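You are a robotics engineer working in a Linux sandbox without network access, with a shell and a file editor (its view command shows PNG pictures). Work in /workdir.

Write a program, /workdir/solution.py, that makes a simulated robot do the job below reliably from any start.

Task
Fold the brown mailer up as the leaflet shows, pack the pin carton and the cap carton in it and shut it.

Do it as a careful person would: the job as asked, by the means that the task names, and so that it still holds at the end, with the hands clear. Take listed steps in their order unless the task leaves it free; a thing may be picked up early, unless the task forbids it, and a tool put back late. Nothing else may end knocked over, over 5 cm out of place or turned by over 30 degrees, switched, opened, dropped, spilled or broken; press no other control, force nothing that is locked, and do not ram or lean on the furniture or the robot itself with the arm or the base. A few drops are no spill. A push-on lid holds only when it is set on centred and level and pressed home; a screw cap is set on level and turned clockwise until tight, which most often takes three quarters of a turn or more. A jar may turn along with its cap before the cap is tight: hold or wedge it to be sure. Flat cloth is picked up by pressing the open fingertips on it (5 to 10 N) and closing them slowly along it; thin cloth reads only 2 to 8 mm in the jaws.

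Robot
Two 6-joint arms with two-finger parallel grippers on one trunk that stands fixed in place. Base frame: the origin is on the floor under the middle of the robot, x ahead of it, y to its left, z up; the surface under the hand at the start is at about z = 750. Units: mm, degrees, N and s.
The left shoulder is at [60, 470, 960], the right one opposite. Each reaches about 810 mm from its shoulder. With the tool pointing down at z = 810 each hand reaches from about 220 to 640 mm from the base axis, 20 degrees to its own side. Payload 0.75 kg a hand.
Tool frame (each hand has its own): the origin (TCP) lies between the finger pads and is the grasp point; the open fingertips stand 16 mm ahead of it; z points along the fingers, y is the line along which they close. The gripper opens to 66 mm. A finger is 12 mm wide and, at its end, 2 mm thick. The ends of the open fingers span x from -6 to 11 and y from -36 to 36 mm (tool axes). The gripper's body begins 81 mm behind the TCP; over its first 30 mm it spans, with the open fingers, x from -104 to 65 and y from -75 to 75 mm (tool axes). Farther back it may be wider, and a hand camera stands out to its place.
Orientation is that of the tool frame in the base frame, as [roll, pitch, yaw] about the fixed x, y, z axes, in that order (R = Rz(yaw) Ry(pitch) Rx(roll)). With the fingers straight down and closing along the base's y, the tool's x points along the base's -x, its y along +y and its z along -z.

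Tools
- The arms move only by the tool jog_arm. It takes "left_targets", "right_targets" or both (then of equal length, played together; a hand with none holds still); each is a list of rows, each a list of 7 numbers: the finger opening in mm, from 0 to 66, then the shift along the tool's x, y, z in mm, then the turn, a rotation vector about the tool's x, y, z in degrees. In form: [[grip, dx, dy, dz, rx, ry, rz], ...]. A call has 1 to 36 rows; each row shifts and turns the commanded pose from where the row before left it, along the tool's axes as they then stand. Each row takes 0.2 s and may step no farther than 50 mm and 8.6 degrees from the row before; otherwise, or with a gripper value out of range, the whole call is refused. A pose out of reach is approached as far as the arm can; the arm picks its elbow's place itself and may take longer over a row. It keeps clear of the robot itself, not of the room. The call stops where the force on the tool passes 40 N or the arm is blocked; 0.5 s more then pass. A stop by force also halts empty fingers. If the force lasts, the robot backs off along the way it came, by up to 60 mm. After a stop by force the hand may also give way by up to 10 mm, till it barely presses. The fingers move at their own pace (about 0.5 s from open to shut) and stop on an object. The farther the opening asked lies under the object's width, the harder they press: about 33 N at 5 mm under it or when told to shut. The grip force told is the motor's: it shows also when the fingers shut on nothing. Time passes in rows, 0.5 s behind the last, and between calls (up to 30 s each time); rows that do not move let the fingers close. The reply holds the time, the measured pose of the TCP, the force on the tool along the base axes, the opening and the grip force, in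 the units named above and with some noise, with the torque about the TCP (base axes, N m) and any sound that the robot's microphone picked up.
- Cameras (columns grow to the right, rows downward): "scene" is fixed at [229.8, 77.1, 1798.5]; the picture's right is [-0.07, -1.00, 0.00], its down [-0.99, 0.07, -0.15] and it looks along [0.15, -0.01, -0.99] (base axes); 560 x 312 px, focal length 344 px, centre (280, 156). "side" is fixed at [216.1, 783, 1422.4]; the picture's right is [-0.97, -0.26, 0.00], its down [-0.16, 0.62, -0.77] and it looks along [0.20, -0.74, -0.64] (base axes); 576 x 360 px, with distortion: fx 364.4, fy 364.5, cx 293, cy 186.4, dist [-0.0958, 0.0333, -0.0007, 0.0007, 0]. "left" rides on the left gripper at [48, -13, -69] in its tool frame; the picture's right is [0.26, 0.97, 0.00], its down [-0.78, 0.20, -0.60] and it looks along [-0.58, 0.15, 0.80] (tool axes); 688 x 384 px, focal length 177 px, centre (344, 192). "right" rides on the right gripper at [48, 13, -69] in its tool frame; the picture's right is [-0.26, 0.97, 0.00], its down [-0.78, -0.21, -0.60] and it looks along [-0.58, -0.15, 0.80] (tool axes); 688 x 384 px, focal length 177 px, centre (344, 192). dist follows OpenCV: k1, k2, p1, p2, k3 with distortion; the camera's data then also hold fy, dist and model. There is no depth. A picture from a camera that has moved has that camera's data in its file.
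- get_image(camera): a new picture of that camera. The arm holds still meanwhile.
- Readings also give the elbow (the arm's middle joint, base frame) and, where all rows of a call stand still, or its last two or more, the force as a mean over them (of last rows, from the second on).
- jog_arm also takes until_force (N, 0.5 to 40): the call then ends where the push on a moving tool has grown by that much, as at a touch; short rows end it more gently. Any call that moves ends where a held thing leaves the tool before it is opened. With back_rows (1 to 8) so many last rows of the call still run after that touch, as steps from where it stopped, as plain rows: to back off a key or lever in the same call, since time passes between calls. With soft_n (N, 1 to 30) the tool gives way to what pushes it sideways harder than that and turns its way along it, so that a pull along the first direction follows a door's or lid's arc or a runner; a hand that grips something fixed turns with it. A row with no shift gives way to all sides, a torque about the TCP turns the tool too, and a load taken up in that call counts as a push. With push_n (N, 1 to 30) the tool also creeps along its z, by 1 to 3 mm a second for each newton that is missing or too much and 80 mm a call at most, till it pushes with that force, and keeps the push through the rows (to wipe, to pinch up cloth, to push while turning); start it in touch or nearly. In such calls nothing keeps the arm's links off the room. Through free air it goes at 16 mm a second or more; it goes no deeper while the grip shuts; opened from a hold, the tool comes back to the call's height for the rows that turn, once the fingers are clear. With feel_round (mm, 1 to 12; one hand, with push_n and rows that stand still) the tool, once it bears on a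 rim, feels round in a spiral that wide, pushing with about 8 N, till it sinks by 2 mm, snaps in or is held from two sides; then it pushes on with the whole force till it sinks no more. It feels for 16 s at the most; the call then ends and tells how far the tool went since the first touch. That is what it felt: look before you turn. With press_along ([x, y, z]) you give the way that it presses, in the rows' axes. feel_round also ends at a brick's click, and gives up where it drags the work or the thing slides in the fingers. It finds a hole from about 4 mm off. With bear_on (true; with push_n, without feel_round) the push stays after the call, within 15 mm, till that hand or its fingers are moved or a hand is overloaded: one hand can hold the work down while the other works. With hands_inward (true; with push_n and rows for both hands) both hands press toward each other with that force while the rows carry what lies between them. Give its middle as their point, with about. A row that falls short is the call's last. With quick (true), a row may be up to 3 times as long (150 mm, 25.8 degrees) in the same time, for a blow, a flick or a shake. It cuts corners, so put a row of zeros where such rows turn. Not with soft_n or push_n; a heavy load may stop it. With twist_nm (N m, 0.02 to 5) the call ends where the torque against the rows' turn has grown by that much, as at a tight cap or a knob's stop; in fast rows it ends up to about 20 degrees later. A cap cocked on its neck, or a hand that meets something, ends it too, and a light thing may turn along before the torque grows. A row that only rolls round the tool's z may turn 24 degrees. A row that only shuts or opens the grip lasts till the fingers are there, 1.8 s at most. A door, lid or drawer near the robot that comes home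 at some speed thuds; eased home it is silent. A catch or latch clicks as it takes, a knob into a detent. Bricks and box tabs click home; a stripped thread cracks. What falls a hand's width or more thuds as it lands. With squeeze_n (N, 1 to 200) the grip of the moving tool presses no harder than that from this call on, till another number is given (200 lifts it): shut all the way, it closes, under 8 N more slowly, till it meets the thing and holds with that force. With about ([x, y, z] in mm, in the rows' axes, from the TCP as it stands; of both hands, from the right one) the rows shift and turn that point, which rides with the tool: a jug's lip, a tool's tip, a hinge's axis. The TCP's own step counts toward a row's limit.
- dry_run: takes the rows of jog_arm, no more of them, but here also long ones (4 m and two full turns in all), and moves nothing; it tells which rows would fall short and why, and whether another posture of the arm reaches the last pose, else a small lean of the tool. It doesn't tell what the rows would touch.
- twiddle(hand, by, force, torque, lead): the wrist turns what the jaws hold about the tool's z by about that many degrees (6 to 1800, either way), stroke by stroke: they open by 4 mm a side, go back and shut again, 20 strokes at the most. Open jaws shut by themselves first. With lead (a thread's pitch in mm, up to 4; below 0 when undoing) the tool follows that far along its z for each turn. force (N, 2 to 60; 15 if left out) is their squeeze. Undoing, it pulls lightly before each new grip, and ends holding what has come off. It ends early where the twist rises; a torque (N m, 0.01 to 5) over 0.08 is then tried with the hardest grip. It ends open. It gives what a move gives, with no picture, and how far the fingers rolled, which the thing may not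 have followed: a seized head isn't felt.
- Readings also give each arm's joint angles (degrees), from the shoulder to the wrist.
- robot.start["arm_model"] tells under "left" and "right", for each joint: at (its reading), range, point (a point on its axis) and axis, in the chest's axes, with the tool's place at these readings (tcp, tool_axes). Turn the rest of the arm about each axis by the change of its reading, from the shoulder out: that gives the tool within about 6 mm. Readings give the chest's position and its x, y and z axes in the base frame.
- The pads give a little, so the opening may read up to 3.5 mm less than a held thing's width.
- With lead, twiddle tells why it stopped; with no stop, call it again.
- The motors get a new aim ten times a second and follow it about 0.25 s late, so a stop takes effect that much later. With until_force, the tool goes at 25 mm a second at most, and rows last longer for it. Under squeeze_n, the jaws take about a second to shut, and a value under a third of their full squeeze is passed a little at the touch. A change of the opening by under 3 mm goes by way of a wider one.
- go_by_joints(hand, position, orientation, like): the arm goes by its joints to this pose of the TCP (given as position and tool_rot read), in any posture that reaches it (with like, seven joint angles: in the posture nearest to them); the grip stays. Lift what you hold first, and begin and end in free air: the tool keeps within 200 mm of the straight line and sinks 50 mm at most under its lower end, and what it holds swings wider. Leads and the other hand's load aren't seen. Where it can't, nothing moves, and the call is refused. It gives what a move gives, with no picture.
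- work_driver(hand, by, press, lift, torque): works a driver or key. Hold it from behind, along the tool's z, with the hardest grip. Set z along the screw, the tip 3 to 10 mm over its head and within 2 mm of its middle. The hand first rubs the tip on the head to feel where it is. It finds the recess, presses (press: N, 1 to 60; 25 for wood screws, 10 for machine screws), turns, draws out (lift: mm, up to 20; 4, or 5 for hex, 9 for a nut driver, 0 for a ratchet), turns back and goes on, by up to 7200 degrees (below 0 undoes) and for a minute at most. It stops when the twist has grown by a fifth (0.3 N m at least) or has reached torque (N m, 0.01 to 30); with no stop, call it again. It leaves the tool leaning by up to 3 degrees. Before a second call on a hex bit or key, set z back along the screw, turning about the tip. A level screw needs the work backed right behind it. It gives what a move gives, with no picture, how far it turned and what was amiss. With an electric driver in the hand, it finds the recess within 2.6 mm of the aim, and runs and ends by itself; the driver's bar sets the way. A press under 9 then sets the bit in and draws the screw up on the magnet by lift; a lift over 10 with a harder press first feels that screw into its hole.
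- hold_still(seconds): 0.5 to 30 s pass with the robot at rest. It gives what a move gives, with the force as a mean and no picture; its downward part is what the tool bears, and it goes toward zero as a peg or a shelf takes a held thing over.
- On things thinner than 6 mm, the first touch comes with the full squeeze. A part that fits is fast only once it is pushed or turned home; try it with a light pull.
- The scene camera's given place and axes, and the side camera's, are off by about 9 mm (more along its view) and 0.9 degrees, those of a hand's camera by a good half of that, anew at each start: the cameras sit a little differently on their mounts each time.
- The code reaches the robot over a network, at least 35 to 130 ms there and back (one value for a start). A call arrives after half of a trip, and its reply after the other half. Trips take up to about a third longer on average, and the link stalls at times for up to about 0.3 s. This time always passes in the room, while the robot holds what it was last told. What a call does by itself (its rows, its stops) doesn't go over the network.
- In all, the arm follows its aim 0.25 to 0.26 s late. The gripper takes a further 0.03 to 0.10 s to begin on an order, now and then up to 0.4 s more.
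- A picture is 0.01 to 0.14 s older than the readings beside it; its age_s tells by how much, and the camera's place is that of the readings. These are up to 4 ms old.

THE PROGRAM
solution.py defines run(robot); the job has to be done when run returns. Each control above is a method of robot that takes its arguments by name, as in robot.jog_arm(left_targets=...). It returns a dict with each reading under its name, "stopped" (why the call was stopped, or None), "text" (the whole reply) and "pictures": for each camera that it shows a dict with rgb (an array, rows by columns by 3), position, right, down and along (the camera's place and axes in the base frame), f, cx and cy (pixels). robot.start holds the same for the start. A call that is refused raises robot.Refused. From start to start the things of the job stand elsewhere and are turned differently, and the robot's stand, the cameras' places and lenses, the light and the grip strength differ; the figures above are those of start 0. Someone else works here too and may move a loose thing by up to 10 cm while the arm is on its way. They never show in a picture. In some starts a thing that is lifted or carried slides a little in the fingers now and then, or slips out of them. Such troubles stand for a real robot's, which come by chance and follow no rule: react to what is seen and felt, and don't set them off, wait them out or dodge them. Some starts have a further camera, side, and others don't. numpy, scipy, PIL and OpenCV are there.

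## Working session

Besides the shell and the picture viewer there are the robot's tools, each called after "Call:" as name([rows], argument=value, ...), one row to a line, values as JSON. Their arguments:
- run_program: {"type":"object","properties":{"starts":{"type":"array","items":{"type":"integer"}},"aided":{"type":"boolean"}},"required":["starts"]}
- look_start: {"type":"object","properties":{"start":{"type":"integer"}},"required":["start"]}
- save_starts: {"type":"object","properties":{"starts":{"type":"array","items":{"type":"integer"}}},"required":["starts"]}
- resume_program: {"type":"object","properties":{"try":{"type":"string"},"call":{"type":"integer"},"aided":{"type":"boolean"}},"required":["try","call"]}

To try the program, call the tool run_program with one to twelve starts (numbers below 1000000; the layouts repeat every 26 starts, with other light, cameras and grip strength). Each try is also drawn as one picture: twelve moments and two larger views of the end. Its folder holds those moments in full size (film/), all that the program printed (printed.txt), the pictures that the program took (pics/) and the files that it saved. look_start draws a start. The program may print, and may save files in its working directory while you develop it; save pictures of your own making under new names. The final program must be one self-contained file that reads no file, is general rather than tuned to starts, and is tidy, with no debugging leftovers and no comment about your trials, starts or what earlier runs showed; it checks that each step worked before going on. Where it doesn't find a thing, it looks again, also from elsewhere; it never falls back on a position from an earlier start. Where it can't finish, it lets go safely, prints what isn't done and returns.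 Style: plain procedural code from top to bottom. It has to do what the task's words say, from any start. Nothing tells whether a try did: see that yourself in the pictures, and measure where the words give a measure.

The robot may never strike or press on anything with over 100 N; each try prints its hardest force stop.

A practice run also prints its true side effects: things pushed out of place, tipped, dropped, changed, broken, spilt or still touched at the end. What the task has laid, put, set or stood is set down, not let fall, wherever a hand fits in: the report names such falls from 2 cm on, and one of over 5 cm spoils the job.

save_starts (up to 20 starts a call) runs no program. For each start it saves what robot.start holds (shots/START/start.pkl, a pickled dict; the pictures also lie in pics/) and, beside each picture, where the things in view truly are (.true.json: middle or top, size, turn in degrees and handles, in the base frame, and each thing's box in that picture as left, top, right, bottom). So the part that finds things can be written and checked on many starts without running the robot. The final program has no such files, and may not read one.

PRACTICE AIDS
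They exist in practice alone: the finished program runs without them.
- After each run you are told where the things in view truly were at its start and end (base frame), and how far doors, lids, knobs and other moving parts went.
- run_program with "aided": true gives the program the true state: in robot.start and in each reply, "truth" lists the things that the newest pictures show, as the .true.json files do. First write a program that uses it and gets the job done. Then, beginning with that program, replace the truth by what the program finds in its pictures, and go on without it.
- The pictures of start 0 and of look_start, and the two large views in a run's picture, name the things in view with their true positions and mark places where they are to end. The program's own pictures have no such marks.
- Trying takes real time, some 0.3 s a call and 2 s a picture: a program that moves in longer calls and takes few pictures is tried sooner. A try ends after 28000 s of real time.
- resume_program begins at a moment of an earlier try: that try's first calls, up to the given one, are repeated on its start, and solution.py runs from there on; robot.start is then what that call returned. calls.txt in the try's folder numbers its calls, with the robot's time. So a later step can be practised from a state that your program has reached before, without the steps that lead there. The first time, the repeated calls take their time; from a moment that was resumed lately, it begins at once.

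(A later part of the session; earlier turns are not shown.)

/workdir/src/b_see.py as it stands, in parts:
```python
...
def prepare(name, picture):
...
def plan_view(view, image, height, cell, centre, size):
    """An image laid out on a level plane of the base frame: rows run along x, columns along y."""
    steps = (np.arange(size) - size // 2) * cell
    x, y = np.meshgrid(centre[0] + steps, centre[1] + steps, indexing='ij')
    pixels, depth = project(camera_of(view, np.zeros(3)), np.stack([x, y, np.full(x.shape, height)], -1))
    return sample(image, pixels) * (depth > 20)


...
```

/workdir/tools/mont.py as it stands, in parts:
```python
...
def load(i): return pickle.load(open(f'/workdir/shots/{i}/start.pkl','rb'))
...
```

```bash
cd /workdir; cat src/d_pack.py src/e_shut.py src/z_dev.py; echo ------; sed -n '/^def trial/,$p' /tmp/sol059.py
```

```text
# ---------------------------------------------------------------- the cartons

CARTONS = {'left': ('pin carton', (80.0, 54.0, 17.0)), 'right': ('cap carton', (66.0, 46.0, 18.0))}


def grasp_axes(yaw, tilt):
    """Fingers closing across a carton whose length lies along yaw; the camera is at that end and the body leans away from it."""
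    return turn([0, 0, yaw]) @ turn([0, -tilt, 0]) @ tilted(0, 0, 0)


def holding(hand):
    return abs(opening(hand) - CARTONS[hand][1][1]) < 6


def pick(hand, centre, rotation):
    """Grasp a carton that lies at centre and lift it a little; places are in the mailer's frame."""
    move(hand, [way([*centre, 35], rotation, 66)], pace=25)
    move(hand, [way([*centre, 4])], pace=8)
    move(hand, [way(grip=CARTONS[hand][1][1] - 6), way(), way(), way()], pace=10); tell('grasp', hand)
    move(hand, [way([*centre, 22])], pace=8); tell('lift', hand)
    return holding(hand)


def stow(hand):
    """Carry the held carton over the side wall and set it down on its half of the floor."""
    side, width = SIDE[hand], CARTONS[hand][1][1]
    rotation = grasp_axes(0, 12)
    inner = side * (51 - width / 2)
    move(hand, [way((0, side * 175, 30), rotation), way((0, side * 160, 80)), way((2, inner + side * 7, 80))], pace=20); tell('above', hand)
    move(hand, [way((2, inner + side * 7, 24)), way((2, inner + side * 5, 16)), way((2, inner + side * 2, 4))], pace=6); tell('down', hand)
    move(hand, [way(grip=width + 4), way(), way()], pace=6); tell('open', hand)
    move(hand, [way((2, inner + side * 2, 30))], pace=6)
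    move(hand, [way((-5, inner + side * 4, 90)), way((-30, side * 150, 130))], pace=20); tell('out', hand)

# ---------------------------------------------------------------- shutting

def fold_tuck(hand):
    """Pinch the tuck flap's end from the side and roll the wrist."""
    side = SIDE[hand]

    def at(angle, grip, out=0):
        point, rotation = handle('tuck flap', (243, 55 * side), -108 * side, {**STATE['angles'], 'tuck flap': angle}, side)
        return way(point - out * rotation[:, 2] + 2 * UP, rotation, grip)

    jump(hand, *at(0, 56, 130)[:2], grip=56)
    move(hand, [at(0, 56)], pace=20)
    move(hand, [at(0, 12), at(0, 0), way(), way()], pace=10); tell('pinch', hand)
    move(hand, [at(angle, 0) for angle in range(5, 61, 5)], pace=9); tell('60', hand)
    move(hand, [at(angle, 0) for angle in range(65, 126, 5)], pace=9); tell('125', hand)
    pause(6)
    move(hand, [at(angle, 0) for angle in range(120, 74, -5)] + [at(75, 24), way(), at(75, 24, 40), at(75, 24, 130)], pace=14); tell('tuck', hand)
    STATE['angles']['tuck flap'] = 72


def fold_wing(hand):
    """The front finger of the open hand sweeps the wing round; then the hand closes over wing and lid, like a peg."""
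    side = SIDE[hand]
    rotation = own(hand, 90, 72, 90)
    front = 1 if rotation[0, 1] < 0 else -1

    def at(a, b, grip=66):
        return way((a, side * b, 112), rotation, grip)

    jump(hand, (84, 215 * side, 130), rotation, front, 66)
    move(hand, [at(84, 110)], front, pace=20)
    move(hand, [at(40, 108), at(10, 102)], front, pace=6); tell('forward', hand, front)
    move(hand, [at(5, 90), at(8, 75)], front, pace=5); tell('90', hand, front)
    move(hand, [at(18, 58, 60), at(28, 47, 45)], front, pace=5); tell('round', hand, front)
    move(hand, [at(38, 47, 19), way()], front, pace=4); tell('peg', hand, front)
    pause(8)
    move(hand, [at(24, 52, 50), at(16, 75, 60), at(16, 100, 60), at(16, 200, 60)], front, pace=10); tell('wing', hand, front)
    STATE['angles'][hand + ' wing'] = 90


def clamp_side_wall(hand):
    """Pinch a finished side wall from the front and press it down."""
    side = SIDE[hand]
    rotation = turn([side * 3, 0, 0]) @ tilted(180, 40)
    point = np.array([-4, side * 85, 41])
    jump(hand, point - 120 * rotation[:, 2] + [0, side * 50, 0], rotation, grip=34)
    move(hand, [way(point - 60 * rotation[:, 2]), way(point)], pace=18)
    move(hand, [way(grip=16), way(grip=0), way(), way()], pace=10)
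    move(hand, [way(push=-15 * UP)]); tell('press', hand)


def release_side_wall(hand):
    back = -box_axes().T @ STATE[hand]['goal'][1][:, 2]
    move(hand, [way(push=np.zeros(3)), way(grip=30), way(), way(where(hand) + 65 * back),
                way(where(hand) + 110 * back + [0, SIDE[hand] * 90, 0])], pace=20)


def straddle(hand, lid, tuck, spare=0, out=0, reach=32):
    """The waypoint at which one fingertip lies on the lid and the other on the tuck flap."""
    angles = {**STATE['angles'], 'lid': lid + 90 - STATE['angles']['back wall'], 'tuck flap': tuck}
    rear, front = (on_panel(panel, (a, 25 * SIDE[hand]), angles) for panel, a in (('lid', 210 - reach), ('tuck flap', 210 + reach)))
    lean = np.degrees(np.arctan2(rear[2] - front[2], rear[0] - front[0]))
    rotation = turn([0, -lean, 0]) @ own(hand, 90, np.interp(lid, [5, 40], [55, 0]), 90)
    return way((rear + front) / 2 - out * rotation[:, 2], rotation, min(66, np.linalg.norm(rear - front) + spare))


def pin_ridge(hand):
    """Square the box against both open fingertips, then press them on top of its side wall, clear of the wing's way."""
    side = SIDE[hand]
    rotation = own(hand, 90, 70, 90)
    jump(hand, (-8, side * 170, 95), rotation, grip=56)
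    move(hand, [way((-8, side * 104, 44))], pace=20)
    move(hand, [way((-8, side * 85, 44))], pace=3); tell('squared', hand)
    STATE['box'][:2] = to_base([0, where(hand)[1] - side * 90.5, 0])[:2]
    move(hand, [way((-8, side * 99, 48)), way((-8, side * 97, 78)), way((-8, side * 84.5, 76))], pace=6); tell('above', hand)
    move(hand, [way((-8, side * 84.5, 67.5)), way(push=-10 * UP)], pace=2); tell('ridge', hand)

# ================= development only
import pickle, glob
np.set_printoptions(suppress=True, precision=1, linewidth=150)
DEV = dict(n=0, log=[], truth={})
class Proxy:
    def __init__(s, r): s.r = r; s.start = r.start; s.Refused = r.Refused
    def __getattr__(s, k):
        def call(**kw):
            r = getattr(s.r, k)(**kw); DEV['n'] += 1
            DEV['truth'] = {t['name']: t for t in r.get('truth', [])} or DEV['truth']
            if k == 'get_image':
                pickle.dump((r, {a: b for a, b in STATE.items() if a not in ('robot', 'reply')}), open('p%d_%s.pkl' % (DEV['n'], kw['camera']), 'wb'))
            else:
                snd = [l[:200] for l in r['text'].split('\n') if any(w in l.lower() for w in ('sound', 'heard', 'short', 'reach', 'clear of'))]
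                if snd: print('   #', DEV['n'], *snd)
                DEV['log'].append((DEV['n'], k, {h: dict(STATE[h]) for h in SIDE}, {a: b for a, b in r.items() if a not in ('pictures', 'text')}))
            return r
        return call
SH = {'left':'L','right':'R','front':'f','back':'b','outer':'out','inner':'in','wall':'','ear':'e','top':'top','lid':'lid','wing':'w','tuck':'tuck','flap':''}
def f0(v, n=0): return '(' + ' '.join('%.*f' % (n, x) for x in v) + ')'
def parts():
    o = []; s = ''
    for n, t in DEV['truth'].items():
        if 'now' in t and abs(t['now']) > 1 and not any(w in n for w in DEV.get('hide', ())): o.append(''.join(SH[w] for w in n.split()[2:]) + '=%d' % round(t['now']))
        elif n == 'brown mailer':
            q = to_box(t['centre']); s = '[%d %d %d y%d%s] ' % (round(q[0]), round(q[1]), round(q[2]), round(t['yaw'] + 90 - STATE['box'][2]), ' t%d' % t['tilt'] if t['tilt'] > 1 else '')
    return s + ' '.join(sorted(o))
def tell(tag='', h=None, finger=0):
    s = '%d %s' % (DEV['n'], tag)
    if h:
        p, R = STATE[h]['goal']; g = to_box(p + R @ fingertip(finger, STATE[h]['grip'])); w = where(h, finger)
        s += ' %s%s e%s F%s' % (h[0], f0(w), f0(w - g, 1), f0(felt(h)))
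        if STATE[h]['grip'] < STATE['reply'][h + '_grip_width'] - 1: s += ' g%.1f' % STATE['reply'][h + '_grip_width']
    print(s, parts())
def ang(n): return DEV['truth'].get('brown mailer '+n,{}).get('now',-999)
def pic(c, tag=''):
    STATE['robot'].get_image(camera=c); tell('pic ' + c + ' ' + tag)
def mark(name):
    pickle.dump(({a: b for a, b in STATE.items() if a not in ('robot', 'reply')}, DEV['n']), open('mark_%s.pkl' % name, 'wb')); print('== mark', name, 'call', DEV['n'])
def resume(robot, run, name):
    st, DEV['n'] = pickle.load(open(glob.glob('/workdir/runs/%03d_*/mark_%s.pkl' % (run, name))[0], 'rb'))
    STATE.update(st); STATE.update(robot=Proxy(robot), reply=robot.start); DEV['truth'] = {t['name']: t for t in robot.start.get('truth', [])}
def begin(robot):
    wake(Proxy(robot)); note_cameras(); DEV['truth'] = {t['name']: t for t in robot.start.get('truth', [])}
def run(robot):
    try: trial(robot)
    except Trouble as e: print('TROUBLE', e); tell()
    finally: pickle.dump(DEV['log'], open('log.pkl', 'wb'))
def dry(hand, point, R, grip, finger):
    R = box_axes() @ R; p = to_base(point) - R @ fingertip(finger, grip); p0, R0 = read_pose(hand)
    r = STATE['robot'].r.dry_run(**{hand + '_targets': [[float(grip), *map(float, R0.T @ (p - p0)), *map(float, turn_of(R0.T @ R))]]})
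    return r['text']
def retruth(off=(2,0)):
    t = DEV['truth']['brown mailer']; STATE['box'] = np.array([t['centre'][0]+off[0], t['centre'][1]+off[1], t['yaw']+90.])
def DEVHOOK(*a): pass
def resume_pic(robot, run, n):
    st = pickle.load(open(glob.glob('/workdir/runs/%03d_*/p%d_*.pkl' % (run, n))[0], 'rb'))[1]; DEV['n'] = n
    STATE.update(st); STATE.update(robot=Proxy(robot), reply=robot.start); DEV['truth'] = {t['name']: t for t in robot.start.get('truth', [])}

def true_carton(hand):
    t = DEV['truth'][CARTONS[hand][0]]; return to_box(t['centre'])[:2], t['yaw'] - STATE['box'][2]
def cartons(): print('  ', *['%s%s y%d t%d' % (n[:3], f0(to_box(t['centre'])), t['yaw'] - STATE['box'][2], t['tilt']) for n, t in DEV['truth'].items() if 'carton' in n])
------
def trial(robot):
    resume(robot,58,'wings')
    DEV['hide']=('ear','outer','inner','top')
    STATE['angles']['back wall']=89
    pin_ridge('left'); mark('ridge')
    h='right'
    p,R,g,_=straddle(h,-1,72,20,110)
    jump(h,p,R,grip=g); move(h,[straddle(h,-1,72,20)],pace=15); tell('round',h)
    for l,t in ((4,80),(14,94),(25,104),(40,108),(52,110),(61,110),(70,110)):
        move(h,[straddle(h,l,t)],pace=5); tell('%d %d'%(l,t),h)
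    pic('side'); mark('in')
    fin=1 if (box_axes().T@STATE[h]['goal'][1])[0,1]>0 else -1
    def at(l,lean,g,push=None): return way(on_panel('lid',(178,-10),{**STATE['angles'],'lid':l+1}),turn([0,-lean,0])@own(h,90,0,90),g,push)
    move(h,[at(74,12,56)],fin,pace=4); tell('open',h,fin)
    move(h,[at(82,0,66)],fin,pace=4); tell('81',h,fin)
    move(h,[at(90,-5,66,-6*UP)],fin,pace=3); tell('90',h,fin)
    pause(8); tell('held',h,fin)
    move(h,[way(push=np.zeros(3)),way(where(h,fin)+20*UP)],fin,pace=2); tell('lift',h,fin)
    move(h,[way(where(h,fin)+120*UP)],fin); tell('end'); pic('side')
```

```bash
cd /workdir; cat tools/mock.py tools/clear.py tools/v.py; ls runs | tr '\n' ' '
```

```text
import sys,glob,traceback
from scipy.spatial import cKDTree
exec(open('/workdir/tools/clear.py').read())
for f in sorted(glob.glob('/workdir/src/[c-y]_*.py')): exec(compile(open(f).read(),f,'exec'))
class Fake:
    Refused=RuntimeError
    def rep(s): return dict(stopped=None,text='',**{h+'_grip_width':max(1.8,STATE[h]['grip']) for h in SIDE},**{h+'_ft_force':[0,0,0] for h in SIDE})
    def __getattr__(s,k): return lambda **kw: s.rep()
def true_joints(h): return inverse(h,*STATE[h]['goal'])
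def tell(*a): pass
pic=mark=tell
BOD={}
def pts(hand,p,R,g):
    g=int(round(g/4)*4)
    if g not in BOD: BOD[g]={k:v[::2] for k,v in body(g).items()}
    B={k:v@R.T+p for k,v in BOD[g].items()}
    P=forward(hand,inverse(hand,p,R))[2]; ball=np.vstack([np.eye(3),-np.eye(3)])*35
    B['arm']=(np.linspace(P[3],P[2],8)[:,None]+ball).reshape(-1,3)
    return {k:(v-[*STATE['box'][:2],TABLE])@box_axes() for k,v in B.items()}
LIM=8; SKIP=set()
def DEVHOOK(hand,st,finger):
    arm=STATE[hand]; kind='move'
    if finger is None:
        kind='JUMP'; q0=true_joints(hand); S=[(*forward(hand,q0+(st-q0)*t)[:2],arm['grip']) for t in np.linspace(0,1,14)]
    else: S=[s[:3] for s in st][::max(1,len(st)//14)]+[st[-1][:3]]
    o=OTHER[hand]; T=cKDTree(np.vstack(list(pts(o,*STATE[o]['goal'],STATE[o]['grip']).values())))
    poses=panel_poses(STATE['angles']); hit={}; qs=[]
    for i,(p,R,g) in enumerate(S):
        qs.append(inverse(hand,p,R))
        for k,P in pts(hand,p,R,g).items():
            def note(n,d,lim):
                key=(k[0] if k[0] in 'tf' else k)+'/'+n
                if d<lim and d<hit.get(key,(99,))[0]: hit[key]=(d,i)
            if k[0] not in'tf' or kind=='JUMP': note('table',P[:,2].min(),LIM)
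            W=P@box_axes().T+[*STATE['box'][:2],0]; note('robot',np.hypot(np.maximum(W[:,0]-180,0),np.maximum(W[:,2]-105,0)).min(),32)
            note('OTHER',T.query(P)[0].min(),25)
            for n,ol in OUTLINES.items():
                if poses[n][0][2,2]>.999 and abs(poses[n][1][2])<1 or n in SKIP: continue
                note(n.replace('left ','L').replace('right ','R'),plate_dist((P-poses[n][1])@poses[n][0],ol).min(),LIM if kind=='move' else 25)
    qs=np.array(qs); w=[]
    if qs[:,2].min()<35: w.append('q3=%d'%qs[:,2].min())
    if abs(qs[:,3]).max()>158: w.append('q5=%d'%abs(qs[:,3]).max())
    if qs[:,4].min()<16 or qs[:,4].max()>112: w.append('q6=%d..%d'%(qs[:,4].min(),qs[:,4].max()))
    if abs(qs[:,5]).max()>158: w.append('q7=%d'%abs(qs[:,5]).max())
    fr=[f for f in traceback.extract_stack() if '/src/' in f.filename]
    if hit or w: print('>'.join('%s:%d'%(f.name,f.lineno) for f in fr[-2:]),hand[0],kind,*w,'; '.join('%s %d@%d'%(k,*v) for k,v in hit.items()))
def setup(box,angles={},**hands):
    STATE.clear(); STATE.update(robot=Fake(),box=np.zeros(3),angles=dict(angles))
    for h in SIDE:
        R=tilted(0,0); g=(to_base((330,330*SIDE[h],200))-R@fingertip(0,0),R)
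        STATE[h]=dict(offsets=np.zeros(6),aim=g,goal=g,grip=66.,push=np.zeros(3))
    STATE['box']=np.array(box,float)
    for h,(p,R,g) in hands.items():
        R=box_axes()@R; G=(to_base(p)-R@fingertip(0,g),R); STATE[h].update(aim=G,goal=G,grip=g)
    STATE['reply']=STATE['robot'].rep()
exec(sys.stdin.read())
exec(open('/workdir/src/a_core.py').read()); exec(open('/workdir/src/b_see.py').read())
np.set_printoptions(suppress=True,precision=0,linewidth=150)
def boxpts(x,y,z,st=6):
    g=[np.linspace(a,b,max(2,int(abs(b-a)/st)+1)) for a,b in(x,y,z)]; return np.stack(np.meshgrid(*g),-1).reshape(-1,3)
def body(g):
    B={}
    for s in(1,-1):
        P=np.vstack([boxpts((np.interp(z,[-52,16],[-25,0]),np.interp(z,[-52,-35,16],[28,20,9])),(s*(g/2+np.interp(z,[-50,16],[6,0])),s*(g/2+np.interp(z,[-55,-20,16],[27,17,2]))),(z,z),4) for z in range(-72,17,4)])
        B['f%+d'%s]=P[P[:,2]<-4]; B['t%+d'%s]=P[P[:,2]>=-4]
    B['rail']=boxpts((-20,22),(-76,76),(-102,-72)); B['cam']=boxpts((22,65),(-22,22),(-92,-72)); B['dummy']=boxpts((-110,-62),(-22,22),(-138,-93))
    B['motor']=boxpts((-62,28),(-32,32),(-160,-100),10)
    return B
def plate_dist(P,outline):
    o=np.array(outline,float); a=o; b=np.roll(o,-1,0); d=b-a; q=P[:,None,:2]-a
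    t=np.clip((q*d).sum(-1)/(d*d).sum(-1),0,1); e=np.linalg.norm(q-t[...,None]*d,axis=-1).min(1)
    cr=((a[:,1]>P[:,None,1])!=(b[:,1]>P[:,None,1]))&(P[:,None,0]<a[:,0]+d[:,0]*(P[:,None,1]-a[:,1])/np.where(d[:,1]==0,1e-9,d[:,1]))
    return np.hypot(np.where(cr.sum(1)%2,0,e),np.maximum(np.abs(P[:,2]-1.3)-1.3,0))
def A(**k):
    n={'f':'front wall','b':'back wall','lid':'lid','tuck':'tuck flap'}; o={}
    for s in('left','right'):
        for a,b in dict(w='wing',be='back ear',fe='front ear',out='outer wall',top='wall top',inn='inner wall').items(): n[s[0].upper()+a]=s+' '+b
    for a,v in k.items():
        for t in([a] if a in n else['L'+a,'R'+a]): o[n[t]]=v
    return o
def placed(point,R,grip,finger): 
    p=np.array(point,float)-R@fingertip(finger,grip); return p,{k:v@R.T+p for k,v in body(grip).items()}
def check(tag,hand,point,R,grip=0,finger=0,ang={},other=None,xs=((345,0,0),(357,0,0)),lim=10):
    p,B=placed(point,R,grip,finger); s=tag+' '
    for bx in xs:
        STATE['box']=np.array(bx,float); q=inverse(hand,to_base(p),box_axes()@R); s+=('' if comfortable(q) else 'BAD')+str(q[1:])
    poses=panel_poses(ang); hits=[]
    for k,P in B.items():
        act=k[0]=='t' and (finger==0 or int(k[1:])==finger)
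        if P[:,2].min()<lim and not act: hits.append('%s/table %d'%(k,P[:,2].min()))
        W=P@turn([0,0,xs[0][2]]).T+[xs[0][0],0,0]; d=np.hypot(np.maximum(W[:,0]-190,0),np.maximum(W[:,2]-105,0)).min()
        if d<lim+10: hits.append('%s/robot %d'%(k,d))
        for n,o in OUTLINES.items():
            if poses[n][0][2,2]>.999 and abs(poses[n][1][2])<1: continue
            d=plate_dist((P-poses[n][1])@poses[n][0],o).min()
            if d<lim and not (act and d>2): hits.append('%s/%s %d'%(k,n.replace('left ','L').replace('right ','R'),d))
    if other:
        from scipy.spatial import cKDTree
        d=cKDTree(np.vstack(list(placed(*other)[1].values()))).query(np.vstack(list(B.values())))[0].min(); 
        if d<60: hits.append('other %d'%d)
    print(s,'; '.join(hits))
def arc(hinge,d,r,th,off=0):
    th=np.radians(th); d=np.array([*d,0.]); return np.array([*hinge,1.3])+r*(np.cos(th)*d+np.sin(th)*UP)+off*(np.sin(th)*d-np.cos(th)*UP)
def signed(P,poses,names):
    return min(plate_dist((P-poses[n][1])@poses[n][0],OUTLINES[n]).min() for n in names)
def scan(tag,hand,cases,azs,leans,cams,grip=0,finger=0,skip=(),xs=((345,0,0),(357,0,0)),top=4,other=None,cap=30):
    """cases: list of (point, angles)"""
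    from scipy.spatial import cKDTree
    B=body(grip); P0=np.vstack([v[::3] for k,v in B.items() if k[0]!='t' or (finger and int(k[1:])!=finger)]); out=[]
    Pt=np.vstack([v[::3] for k,v in B.items() if k[0] not in 'tf'])
    T=cKDTree(np.vstack(list(placed(*other)[1].values()))) if other else None
    for az in azs:
      for l in leans:
        for c in cams:
            R=tilted(az,l,c); m=cap; ok=True
            for point,ang in cases:
                p=np.array(point,float)-R@fingertip(finger,grip)
                for bx in xs:
                    STATE['box']=np.array(bx,float); q=inverse(hand,to_base(p),box_axes()@R); ok&=comfortable(q) and q[4]>18 and q[2]>32
                if not ok: break
                P=P0@R.T+p; poses=panel_poses(ang); names=[n for n in OUTLINES if n not in skip and not(poses[n][0][2,2]>.999 and abs(poses[n][1][2])<1)]
                W=P+[xs[0][0],0,0]
                m=min(m,(Pt@R.T+p)[:,2].min()-3,np.hypot(np.maximum(W[:,0]-180,0),np.maximum(W[:,2]-105,0)).min()-20,signed(P,poses,names) if names else 99,T.query(P)[0].min()-10 if T else 99)
            if ok: out.append((round(m),az,l,c))
    print(tag,' '.join('%d:%d,%d,%d'%o for o in sorted(out,key=lambda x:(-x[0],x[2]))[:top]))
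import sys,glob,cv2,numpy as np
# v.py run [cols] [scale] names...   names: call numbers of pics or f<k> for film frames
run=glob.glob(f'/workdir/runs/{int(sys.argv[1]):03d}_*')[0]; cols=int(sys.argv[2]); sc=float(sys.argv[3])
import pickle
ims=[]
for n in sys.argv[4:]:
    crop=None
    if ':' in n: n,c=n.split(':'); crop=[int(x) for x in c.split(',')]
    if n[0]=='f': im=cv2.imread(glob.glob(f'{run}/film/{int(n[1:]):02d}_*')[0])
    else:
        r=pickle.load(open(glob.glob(f'{run}/p{n}_*.pkl')[0],'rb'))[0]; im=list(r['pictures'].values())[0]['rgb'][:,:,::-1].copy()
        im=(255*(im/255.)**0.8).astype(np.uint8)
    if crop: im=im[crop[1]:crop[3],crop[0]:crop[2]]; im=cv2.resize(im,None,fx=600/im.shape[1],fy=600/im.shape[1],interpolation=cv2.INTER_CUBIC)
    im=cv2.resize(im,None,fx=sc,fy=sc,interpolation=cv2.INTER_CUBIC if sc>1 else cv2.INTER_AREA)
    cv2.putText(im,n,(3,16),0,0.6,(0,255,255),2); ims.append(im)
h=max(x.shape[0] for x in ims); w=max(x.shape[1] for x in ims); rows=-(-len(ims)//cols)
M=np.zeros((h*rows,w*cols,3),np.uint8)
for k,x in enumerate(ims): M[k//cols*h:k//cols*h+x.shape[0],k%cols*w:k%cols*w+x.shape[1]]=x
cv2.imwrite('/workdir/view/a.png',M)
003_start0 004_start0 005_start0 006_start15 007_start15 008_start15 009_start15 010_start15 011_start15 012_start15 013_start15 014_start15 015_start5 016_start23 016_start5 017_start5 018_start5 019_start5 020_start5 021_start5 022_start5 023_start5 024_start5 025_start5 026_start5 027_start5 028_start5 029_start5 030_start5 031_start5 032_start5 033_start5 034_start5 035_start5 036_start5 037_start5 038_start5 039_start5 040_start5 041_start5 042_start5 043_start5 044_start5 045_start5 046_start5 047_start5 048_start5 049_start5 050_start5 051_start5 052_start5 053_start5 054_start5 055_start5 056_start5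 057_start5 058_start5 059_start5 
```

View /workdir/start0/pics/000_scene.png

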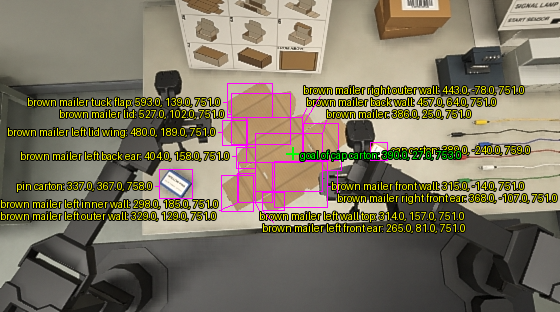

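```bash
cd /workdir; cat > /tmp/lay.py <<'E'
import pickle,json,glob,numpy as np,cv2
exec(open('src/a_core.py').read()); exec(open('src/b_see.py').read())
ims=[]
for s in range(26):
    st=pickle.load(open(f'shots/{s}/start.pkl','rb'))
    T={}
    for f in glob.glob(f'shots/{s}/pics/*.true.json'):
        j=json.load(open(f)); 
        for t in (j['things'] if isinstance(j,dict) and 'things' in j else j): T[t['name']]=t
    if s==0: print([n for n in T if 'brown mailer ' not in n], T['brown mailer'])
    def g(n): 
        t=T.get(n); return '(%4d %4d y%4d)'%(t['centre'][0],t['centre'][1],t['yaw']+(90 if 'mailer' in n else 0)) if t else '     none      '
    print('%2d'%s,g('brown mailer'),g('pin carton'),g('cap carton'),'side' in st['pictures'], np.round(st['left_position']),np.round(st['right_position']))
    v=prepare('scene',st['pictures']['scene'])
    rgb=st['pictures']['scene']['rgb']
    im=np.stack([plan_view(v,rgb[...,k].astype(float),0,4.0,(450,0),300) for k in (2,1,0)],-1)[::-1,::-1][55:235].astype(np.uint8).copy()
    cv2.putText(im,str(s),(3,16),0,0.6,(0,255,255),2)
    for x in (300,400,500,600): cv2.line(im,(0,int(149-(x-450)/4)-55),(8,int(149-(x-450)/4)-55),(0,0,255),1)
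    for y in (-340,340): cv2.circle(im,(int(149-y/4),int(149-(490-450)/4)-55),10,(0,255,0),1)
    ims.append(im)
ims+= [ims[0]*0]*4
M=np.vstack([np.hstack(ims[i:i+5]) for i in range(0,30,5)])
cv2.imwrite('view/a.png',M)
E
python3 /tmp/lay.py
```

```text
['brown mailer', 'pin carton', 'cap carton'] {'name': 'brown mailer', 'centre': [386.0, 25.0, 751.0], 'size': [176.0, 103.0, 3.0], 'yaw': -61.0, 'tilt': 0, 'foot_top_z': [750.0, 753.0], 'box': [98, 0, 254, 71]}
 0 ( 386   25 y  29) ( 337  367 y-127) ( 389 -240 y -34) True [ 417.  274. 1016.] [ 275.  -87. 1078.]
 1 ( 306   10 y -35) ( 358  284 y  51) ( 309 -301 y-175) True [ 271.  100. 1059.] [ 388. -151.  953.]
 2 ( 390    0 y -24) ( 494  417 y 158) ( 373 -272 y  87) True [ 360.  213. 1038.] [279. -73. 955.]
 3 ( 359  -51 y  -4) ( 306  294 y  57) ( 465 -283 y   7) True [ 340.   94. 1034.] [ 364. -206. 1039.]
 4 ( 307   38 y -20) ( 419  330 y  -1) ( 497 -163 y 172) True [ 355.  221. 1064.] [ 343.  -78. 1009.]
 5 ( 347   13 y  -7) ( 307  330 y-135) ( 402 -326 y  80) True [ 327.  134. 1024.] [ 371. -190. 1015.]
 6 ( 309  -25 y -13) ( 427  301 y-121) ( 285 -317 y 104) True [378. 176. 996.] [ 330. -126. 1026.]
 7 ( 321  -55 y -34) ( 410  285 y  26) ( 319 -334 y-172) True [ 275.   90. 1070.] [ 392. -223. 1005.]
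 8 ( 395   -1 y   1) ( 552  268 y  50) ( 401 -291 y  64) True [328. 713. 984.] [ 332. -121. 1023.]
 9 ( 355  -44 y  13) ( 342  241 y-112) ( 569 -387 y  65) True [ 335.  113. 1037.] [ 318. -155. 1060.]
10 ( 361  147 y -26) ( 364  397 y  87) ( 528 -188 y -79) True [ 329.  344. 1080.] [ 389. -621. 1003.]
11 ( 300  -83 y  24) ( 385  143 y-122) ( 295 -326 y 116) True [ 344.   77. 1009.] [ 408. -275.  995.]
12 ( 326   -7 y  20) ( 315  318 y  84) ( 348 -275 y  25) True [ 315.  162. 1054.] [ 383. -163.  954.]
13 ( 347  -62 y   7) ( 370  231 y 174) ( 527 -260 y-106) True [ 283.   60. 1077.] [ 259. -129. 1082.]
14 ( 397   -9 y -29) ( 347  316 y  53) ( 417 -237 y -90) True [ 316.  160. 1057.] [ 370. -192. 1009.]
15 ( 317   61 y   6) ( 315  365 y-115) ( 522 -155 y 100) True [ 357.  218. 1050.] [ 372. -654. 1009.]
16 ( 351   62 y  15) ( 439  362 y  80) ( 479 -260 y 124) True [ 356.  219. 1037.] [341. -88. 984.]
17 ( 386   21 y -34) ( 605  187 y -85) ( 337 -223 y-166) True [385. 160. 954.] [ 330. -126. 1029.]
18 ( 378   11 y  29) ( 554  363 y 123) ( 473 -344 y  52) True [ 376.  182. 1001.] [ 335. -108.  985.]
19 ( 360  138 y  -7) ( 527  322 y 124) ( 332 -237 y -78) True [419. 281. 983.] [ 281.  -63. 1036.]
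20 ( 373  -95 y -10) ( 306  253 y -84) ( 452 -442 y  51) True [ 286.   40. 1043.] [ 420. -354. 1024.]
21 ( 406  -31 y -25) ( 399  241 y 170) ( 419 -391 y-177) True [ 334.  117. 1024.] [ 320. -150. 1015.]
22 ( 370 -129 y -19) ( 535  178 y 156) ( 441 -466 y-136) True [ 288.   17. 1041.] [ 414. -393. 1004.]
23 ( 371   30 y   4) ( 373  336 y -93) ( 301 -339 y -10) True [ 318.  155. 1046.] [ 323. -144. 1015.]
24 ( 346   37 y -26) ( 424  312 y -14) ( 383 -277 y-119) True [ 353.  225. 1078.] [ 327. -132. 1019.]
25 ( 347  -86 y  34) ( 380  179 y  20) ( 339 -471 y  53) True [352.   5. 951.] [ 364. -346. 1077.]
```

View /workdir/view/a.png

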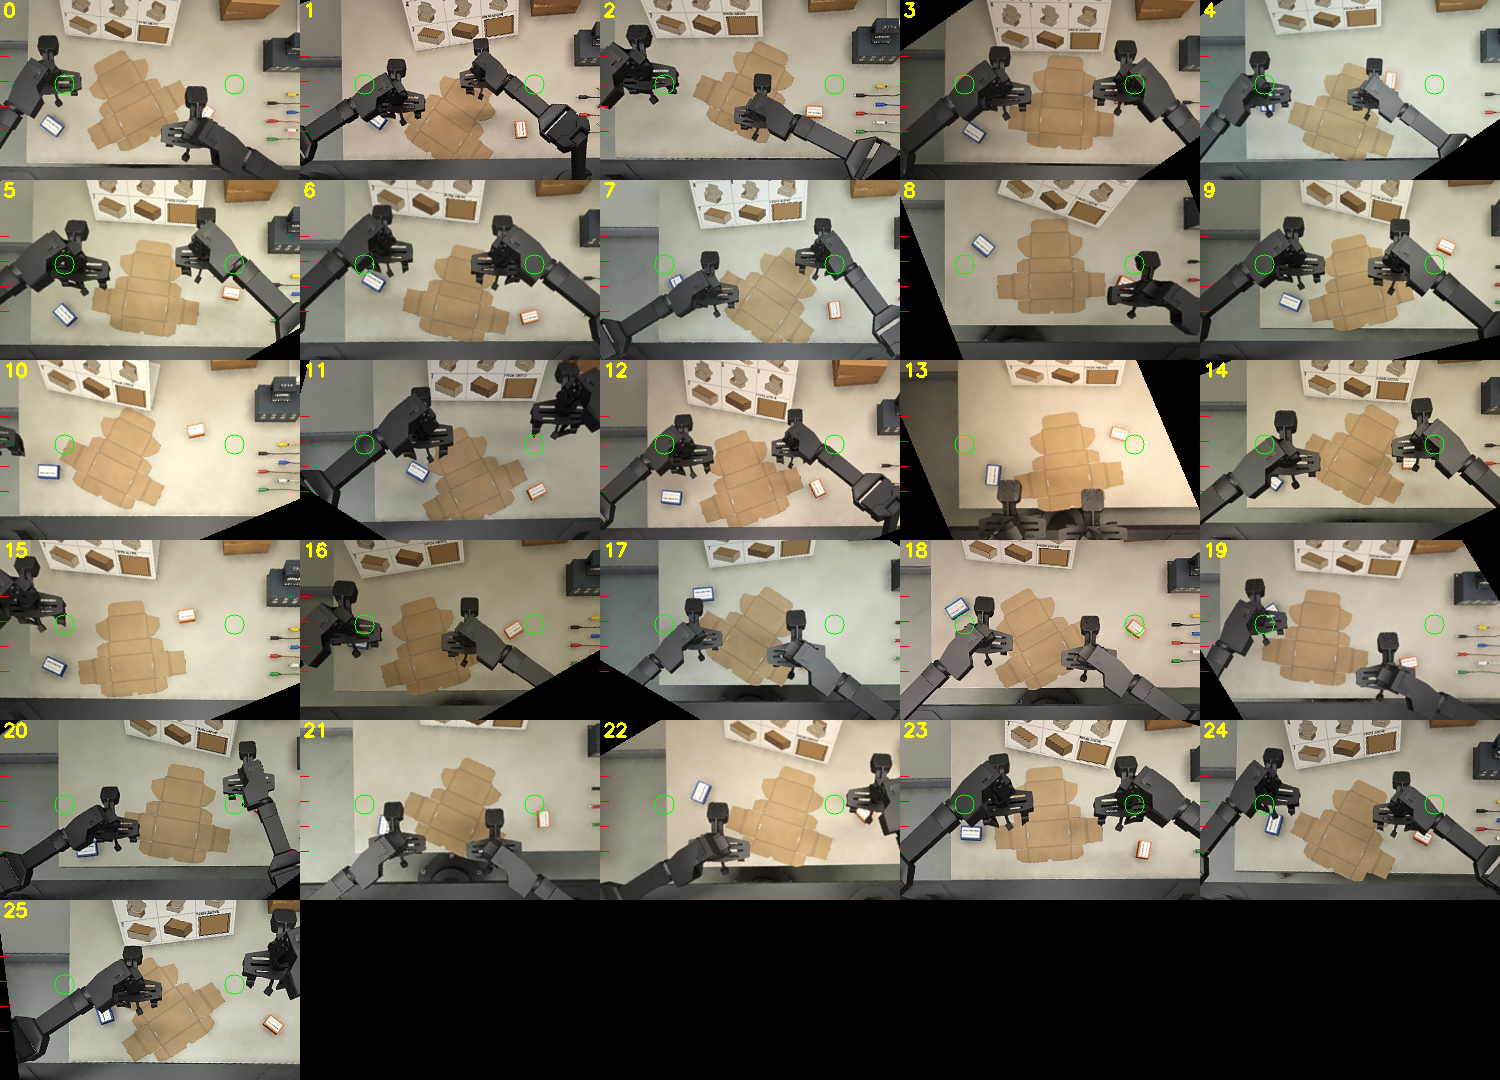

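```bash
cd /workdir; python3 - <<'E'
import pickle,numpy as np
for s in range(26):
    st=pickle.load(open(f'shots/{s}/start.pkl','rb'))
    print(s,[(n,p['rgb'].shape[:2],round(p['f']),p.get('model'),np.round(p['position']).astype(int).tolist() if n=='scene' else '') for n,p in st['pictures'].items() if n!='right'])
print(st['pictures']['side'].keys())
E
ls runs/056*/ | tr '\n' ' '; ls runs/*/p*_*.pkl | sed 's/runs.//; s/_start[0-9]*.p/ /; s/.pkl//' | grep -v side | tr '\n' ';'
```

```text
0 [('scene', (312, 560), 344, None, [230, 77, 1798]), ('left', (384, 688), 177, None, ''), ('side', (360, 576), 364, 'radial', '')]
1 [('scene', (312, 560), 429, None, [-94, -134, 2081]), ('left', (384, 688), 177, None, ''), ('side', (360, 576), 395, 'radial', '')]
2 [('scene', (312, 560), 280, None, [114, -102, 1752]), ('left', (384, 688), 177, None, ''), ('side', (360, 576), 420, 'radial', '')]
3 [('scene', (312, 560), 341, None, [154, -45, 1750]), ('left', (384, 688), 177, None, ''), ('side', (360, 576), 453, 'radial', '')]
4 [('scene', (312, 560), 429, None, [145, -63, 2062]), ('left', (384, 688), 177, None, ''), ('side', (360, 576), 431, 'radial', '')]
5 [('scene', (312, 560), 334, None, [38, -121, 1758]), ('left', (384, 688), 177, None, ''), ('side', (360, 576), 416, 'radial', '')]
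6 [('scene', (312, 560), 316, None, [56, 1, 1753]), ('left', (384, 688), 177, None, ''), ('side', (360, 576), 453, 'radial', '')]
7 [('scene', (312, 560), 429, None, [13, -83, 2121]), ('left', (384, 688), 177, None, ''), ('side', (360, 576), 453, 'radial', '')]
8 [('scene', (312, 560), 378, None, [286, 383, 1879]), ('left', (384, 688), 177, None, ''), ('side', (360, 576), 453, 'radial', '')]
9 [('scene', (312, 560), 391, None, [67, -88, 1785]), ('left', (384, 688), 177, None, ''), ('side', (360, 576), 388, 'radial', '')]
10 [('scene', (312, 560), 379, None, [31, -197, 1900]), ('left', (384, 688), 177, None, ''), ('side', (360, 576), 453, 'radial', '')]
11 [('scene', (312, 560), 322, None, [56, 10, 1697]), ('left', (384, 688), 177, None, ''), ('side', (360, 576), 453, 'radial', '')]
12 [('scene', (312, 560), 429, None, [-95, -55, 2084]), ('left', (384, 688), 177, None, ''), ('side', (360, 576), 424, 'radial', '')]
13 [('scene', (312, 560), 329, None, [449, -96, 1751]), ('left', (384, 688), 177, None, ''), ('side', (360, 576), 362, 'radial', '')]
14 [('scene', (312, 560), 338, None, [143, -6, 1743]), ('left', (384, 688), 177, None, ''), ('side', (360, 576), 453, 'radial', '')]
15 [('scene', (312, 560), 374, None, [-12, -246, 1883]), ('left', (384, 688), 177, None, ''), ('side', (360, 576), 453, 'radial', '')]
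16 [('scene', (312, 560), 340, None, [162, -84, 1718]), ('left', (384, 688), 177, None, ''), ('side', (360, 576), 342, 'radial', '')]
17 [('scene', (312, 560), 333, None, [285, 8, 1771]), ('left', (384, 688), 177, None, ''), ('side', (360, 576), 440, 'radial', '')]
18 [('scene', (312, 560), 338, None, [281, 18, 1785]), ('left', (384, 688), 177, None, ''), ('side', (360, 576), 453, 'radial', '')]
19 [('scene', (312, 560), 291, None, [279, 103, 1770]), ('left', (384, 688), 177, None, ''), ('side', (360, 576), 378, 'radial', '')]
20 [('scene', (312, 560), 429, None, [24, -259, 2176]), ('left', (384, 688), 177, None, ''), ('side', (360, 576), 397, 'radial', '')]
21 [('scene', (312, 560), 236, None, [360, -35, 1822]), ('left', (384, 688), 177, None, ''), ('side', (360, 576), 453, 'radial', '')]
22 [('scene', (312, 560), 281, None, [277, -137, 1760]), ('left', (384, 688), 177, None, ''), ('side', (360, 576), 453, 'radial', '')]
23 [('scene', (312, 560), 345, None, [62, 79, 1765]), ('left', (384, 688), 177, None, ''), ('side', (360, 576), 353, 'radial', '')]
24 [('scene', (312, 560), 429, None, [-57, 14, 2061]), ('left', (384, 688), 177, None, ''), ('side', (360, 576), 448, 'radial', '')]
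25 [('scene', (312, 560), 398, None, [70, -152, 1778]), ('left', (384, 688), 177, None, ''), ('side', (360, 576), 396, 'radial', '')]
dict_keys(['position', 'right', 'down', 'along', 'f', 'cx', 'cy', 'fy', 'dist', 'model', 'age_s', 'rgb'])
calls.txt film film.png log.pkl mark_packed.pkl p265_scene.pkl p267_left.pkl p272_left.pkl p279_scene.pkl p280_scene.pkl p282_right.pkl p287_right.pkl p294_scene.pkl pics printed.txt solution.py 007 12_right;007 18_right;007 24_right;007 2_scene;008 13_right;008 20_right;008 3_scene;008 7_right;009 16_right;009 23_right;009 27_right;009 3_scene;010 23_right;010 31_right;010 35_right;010 3_scene;011 46_right;011 48_right;011 51_right;012 75_right;015 12_right;015 3_scene;015 48_right;015 50_right;017 11_left;017 14_right;017 16_right;017 18_right;017 20_right;017 22_right;017 26_left;017 28_left;017 30_left;017 33_left;017 3_left;017 5_left;017 7_left;017 9_left;018 27_left;018 29_left;018 31_left;018 34_left;019 30_right;019 39_right;020 30_right;021 30_right;021 47_right;021 55_scene;021 61_scene;022 30_right;022 47_right;023 30_right;023 49_right;024 59_scene;029 30_right;029 36_right;029 42_right;029 50_right;029 54_right;032 53_scene;032 56_scene;032 71_scene;033 54_scene;033 63_scene;033 78_scene;034 81_scene;034 91_scene;036 107_scene;039 106_right;039 108_scene;041 131_right;041 132_left;042 101_right;042 105_right;042 107_right;042 109_right;042 111_right;042 113_right;042 115_right;042 117_right;042 119_right;042 121_right;042 123_right;042 125_right;042 128_right;042 130_right;042 132_right;042 134_right;042 136_right;042 83_right;042 85_right;042 87_right;042 89_right;042 91_right;042 93_right;042 95_right;042 97_right;042 99_right;043 193_right;045 183_right;047 179_scene;053 205_left;054 265_scene;056 265_scene;056 267_left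;056 272_left;056 279_scene;056 280_scene;056 282_right;056 287_right;056 294_scene;
```

```bash
cd /workdir; python3 tools/v.py 56 2 1 265 267 272 282 287 294
```

```text
(no output)
```

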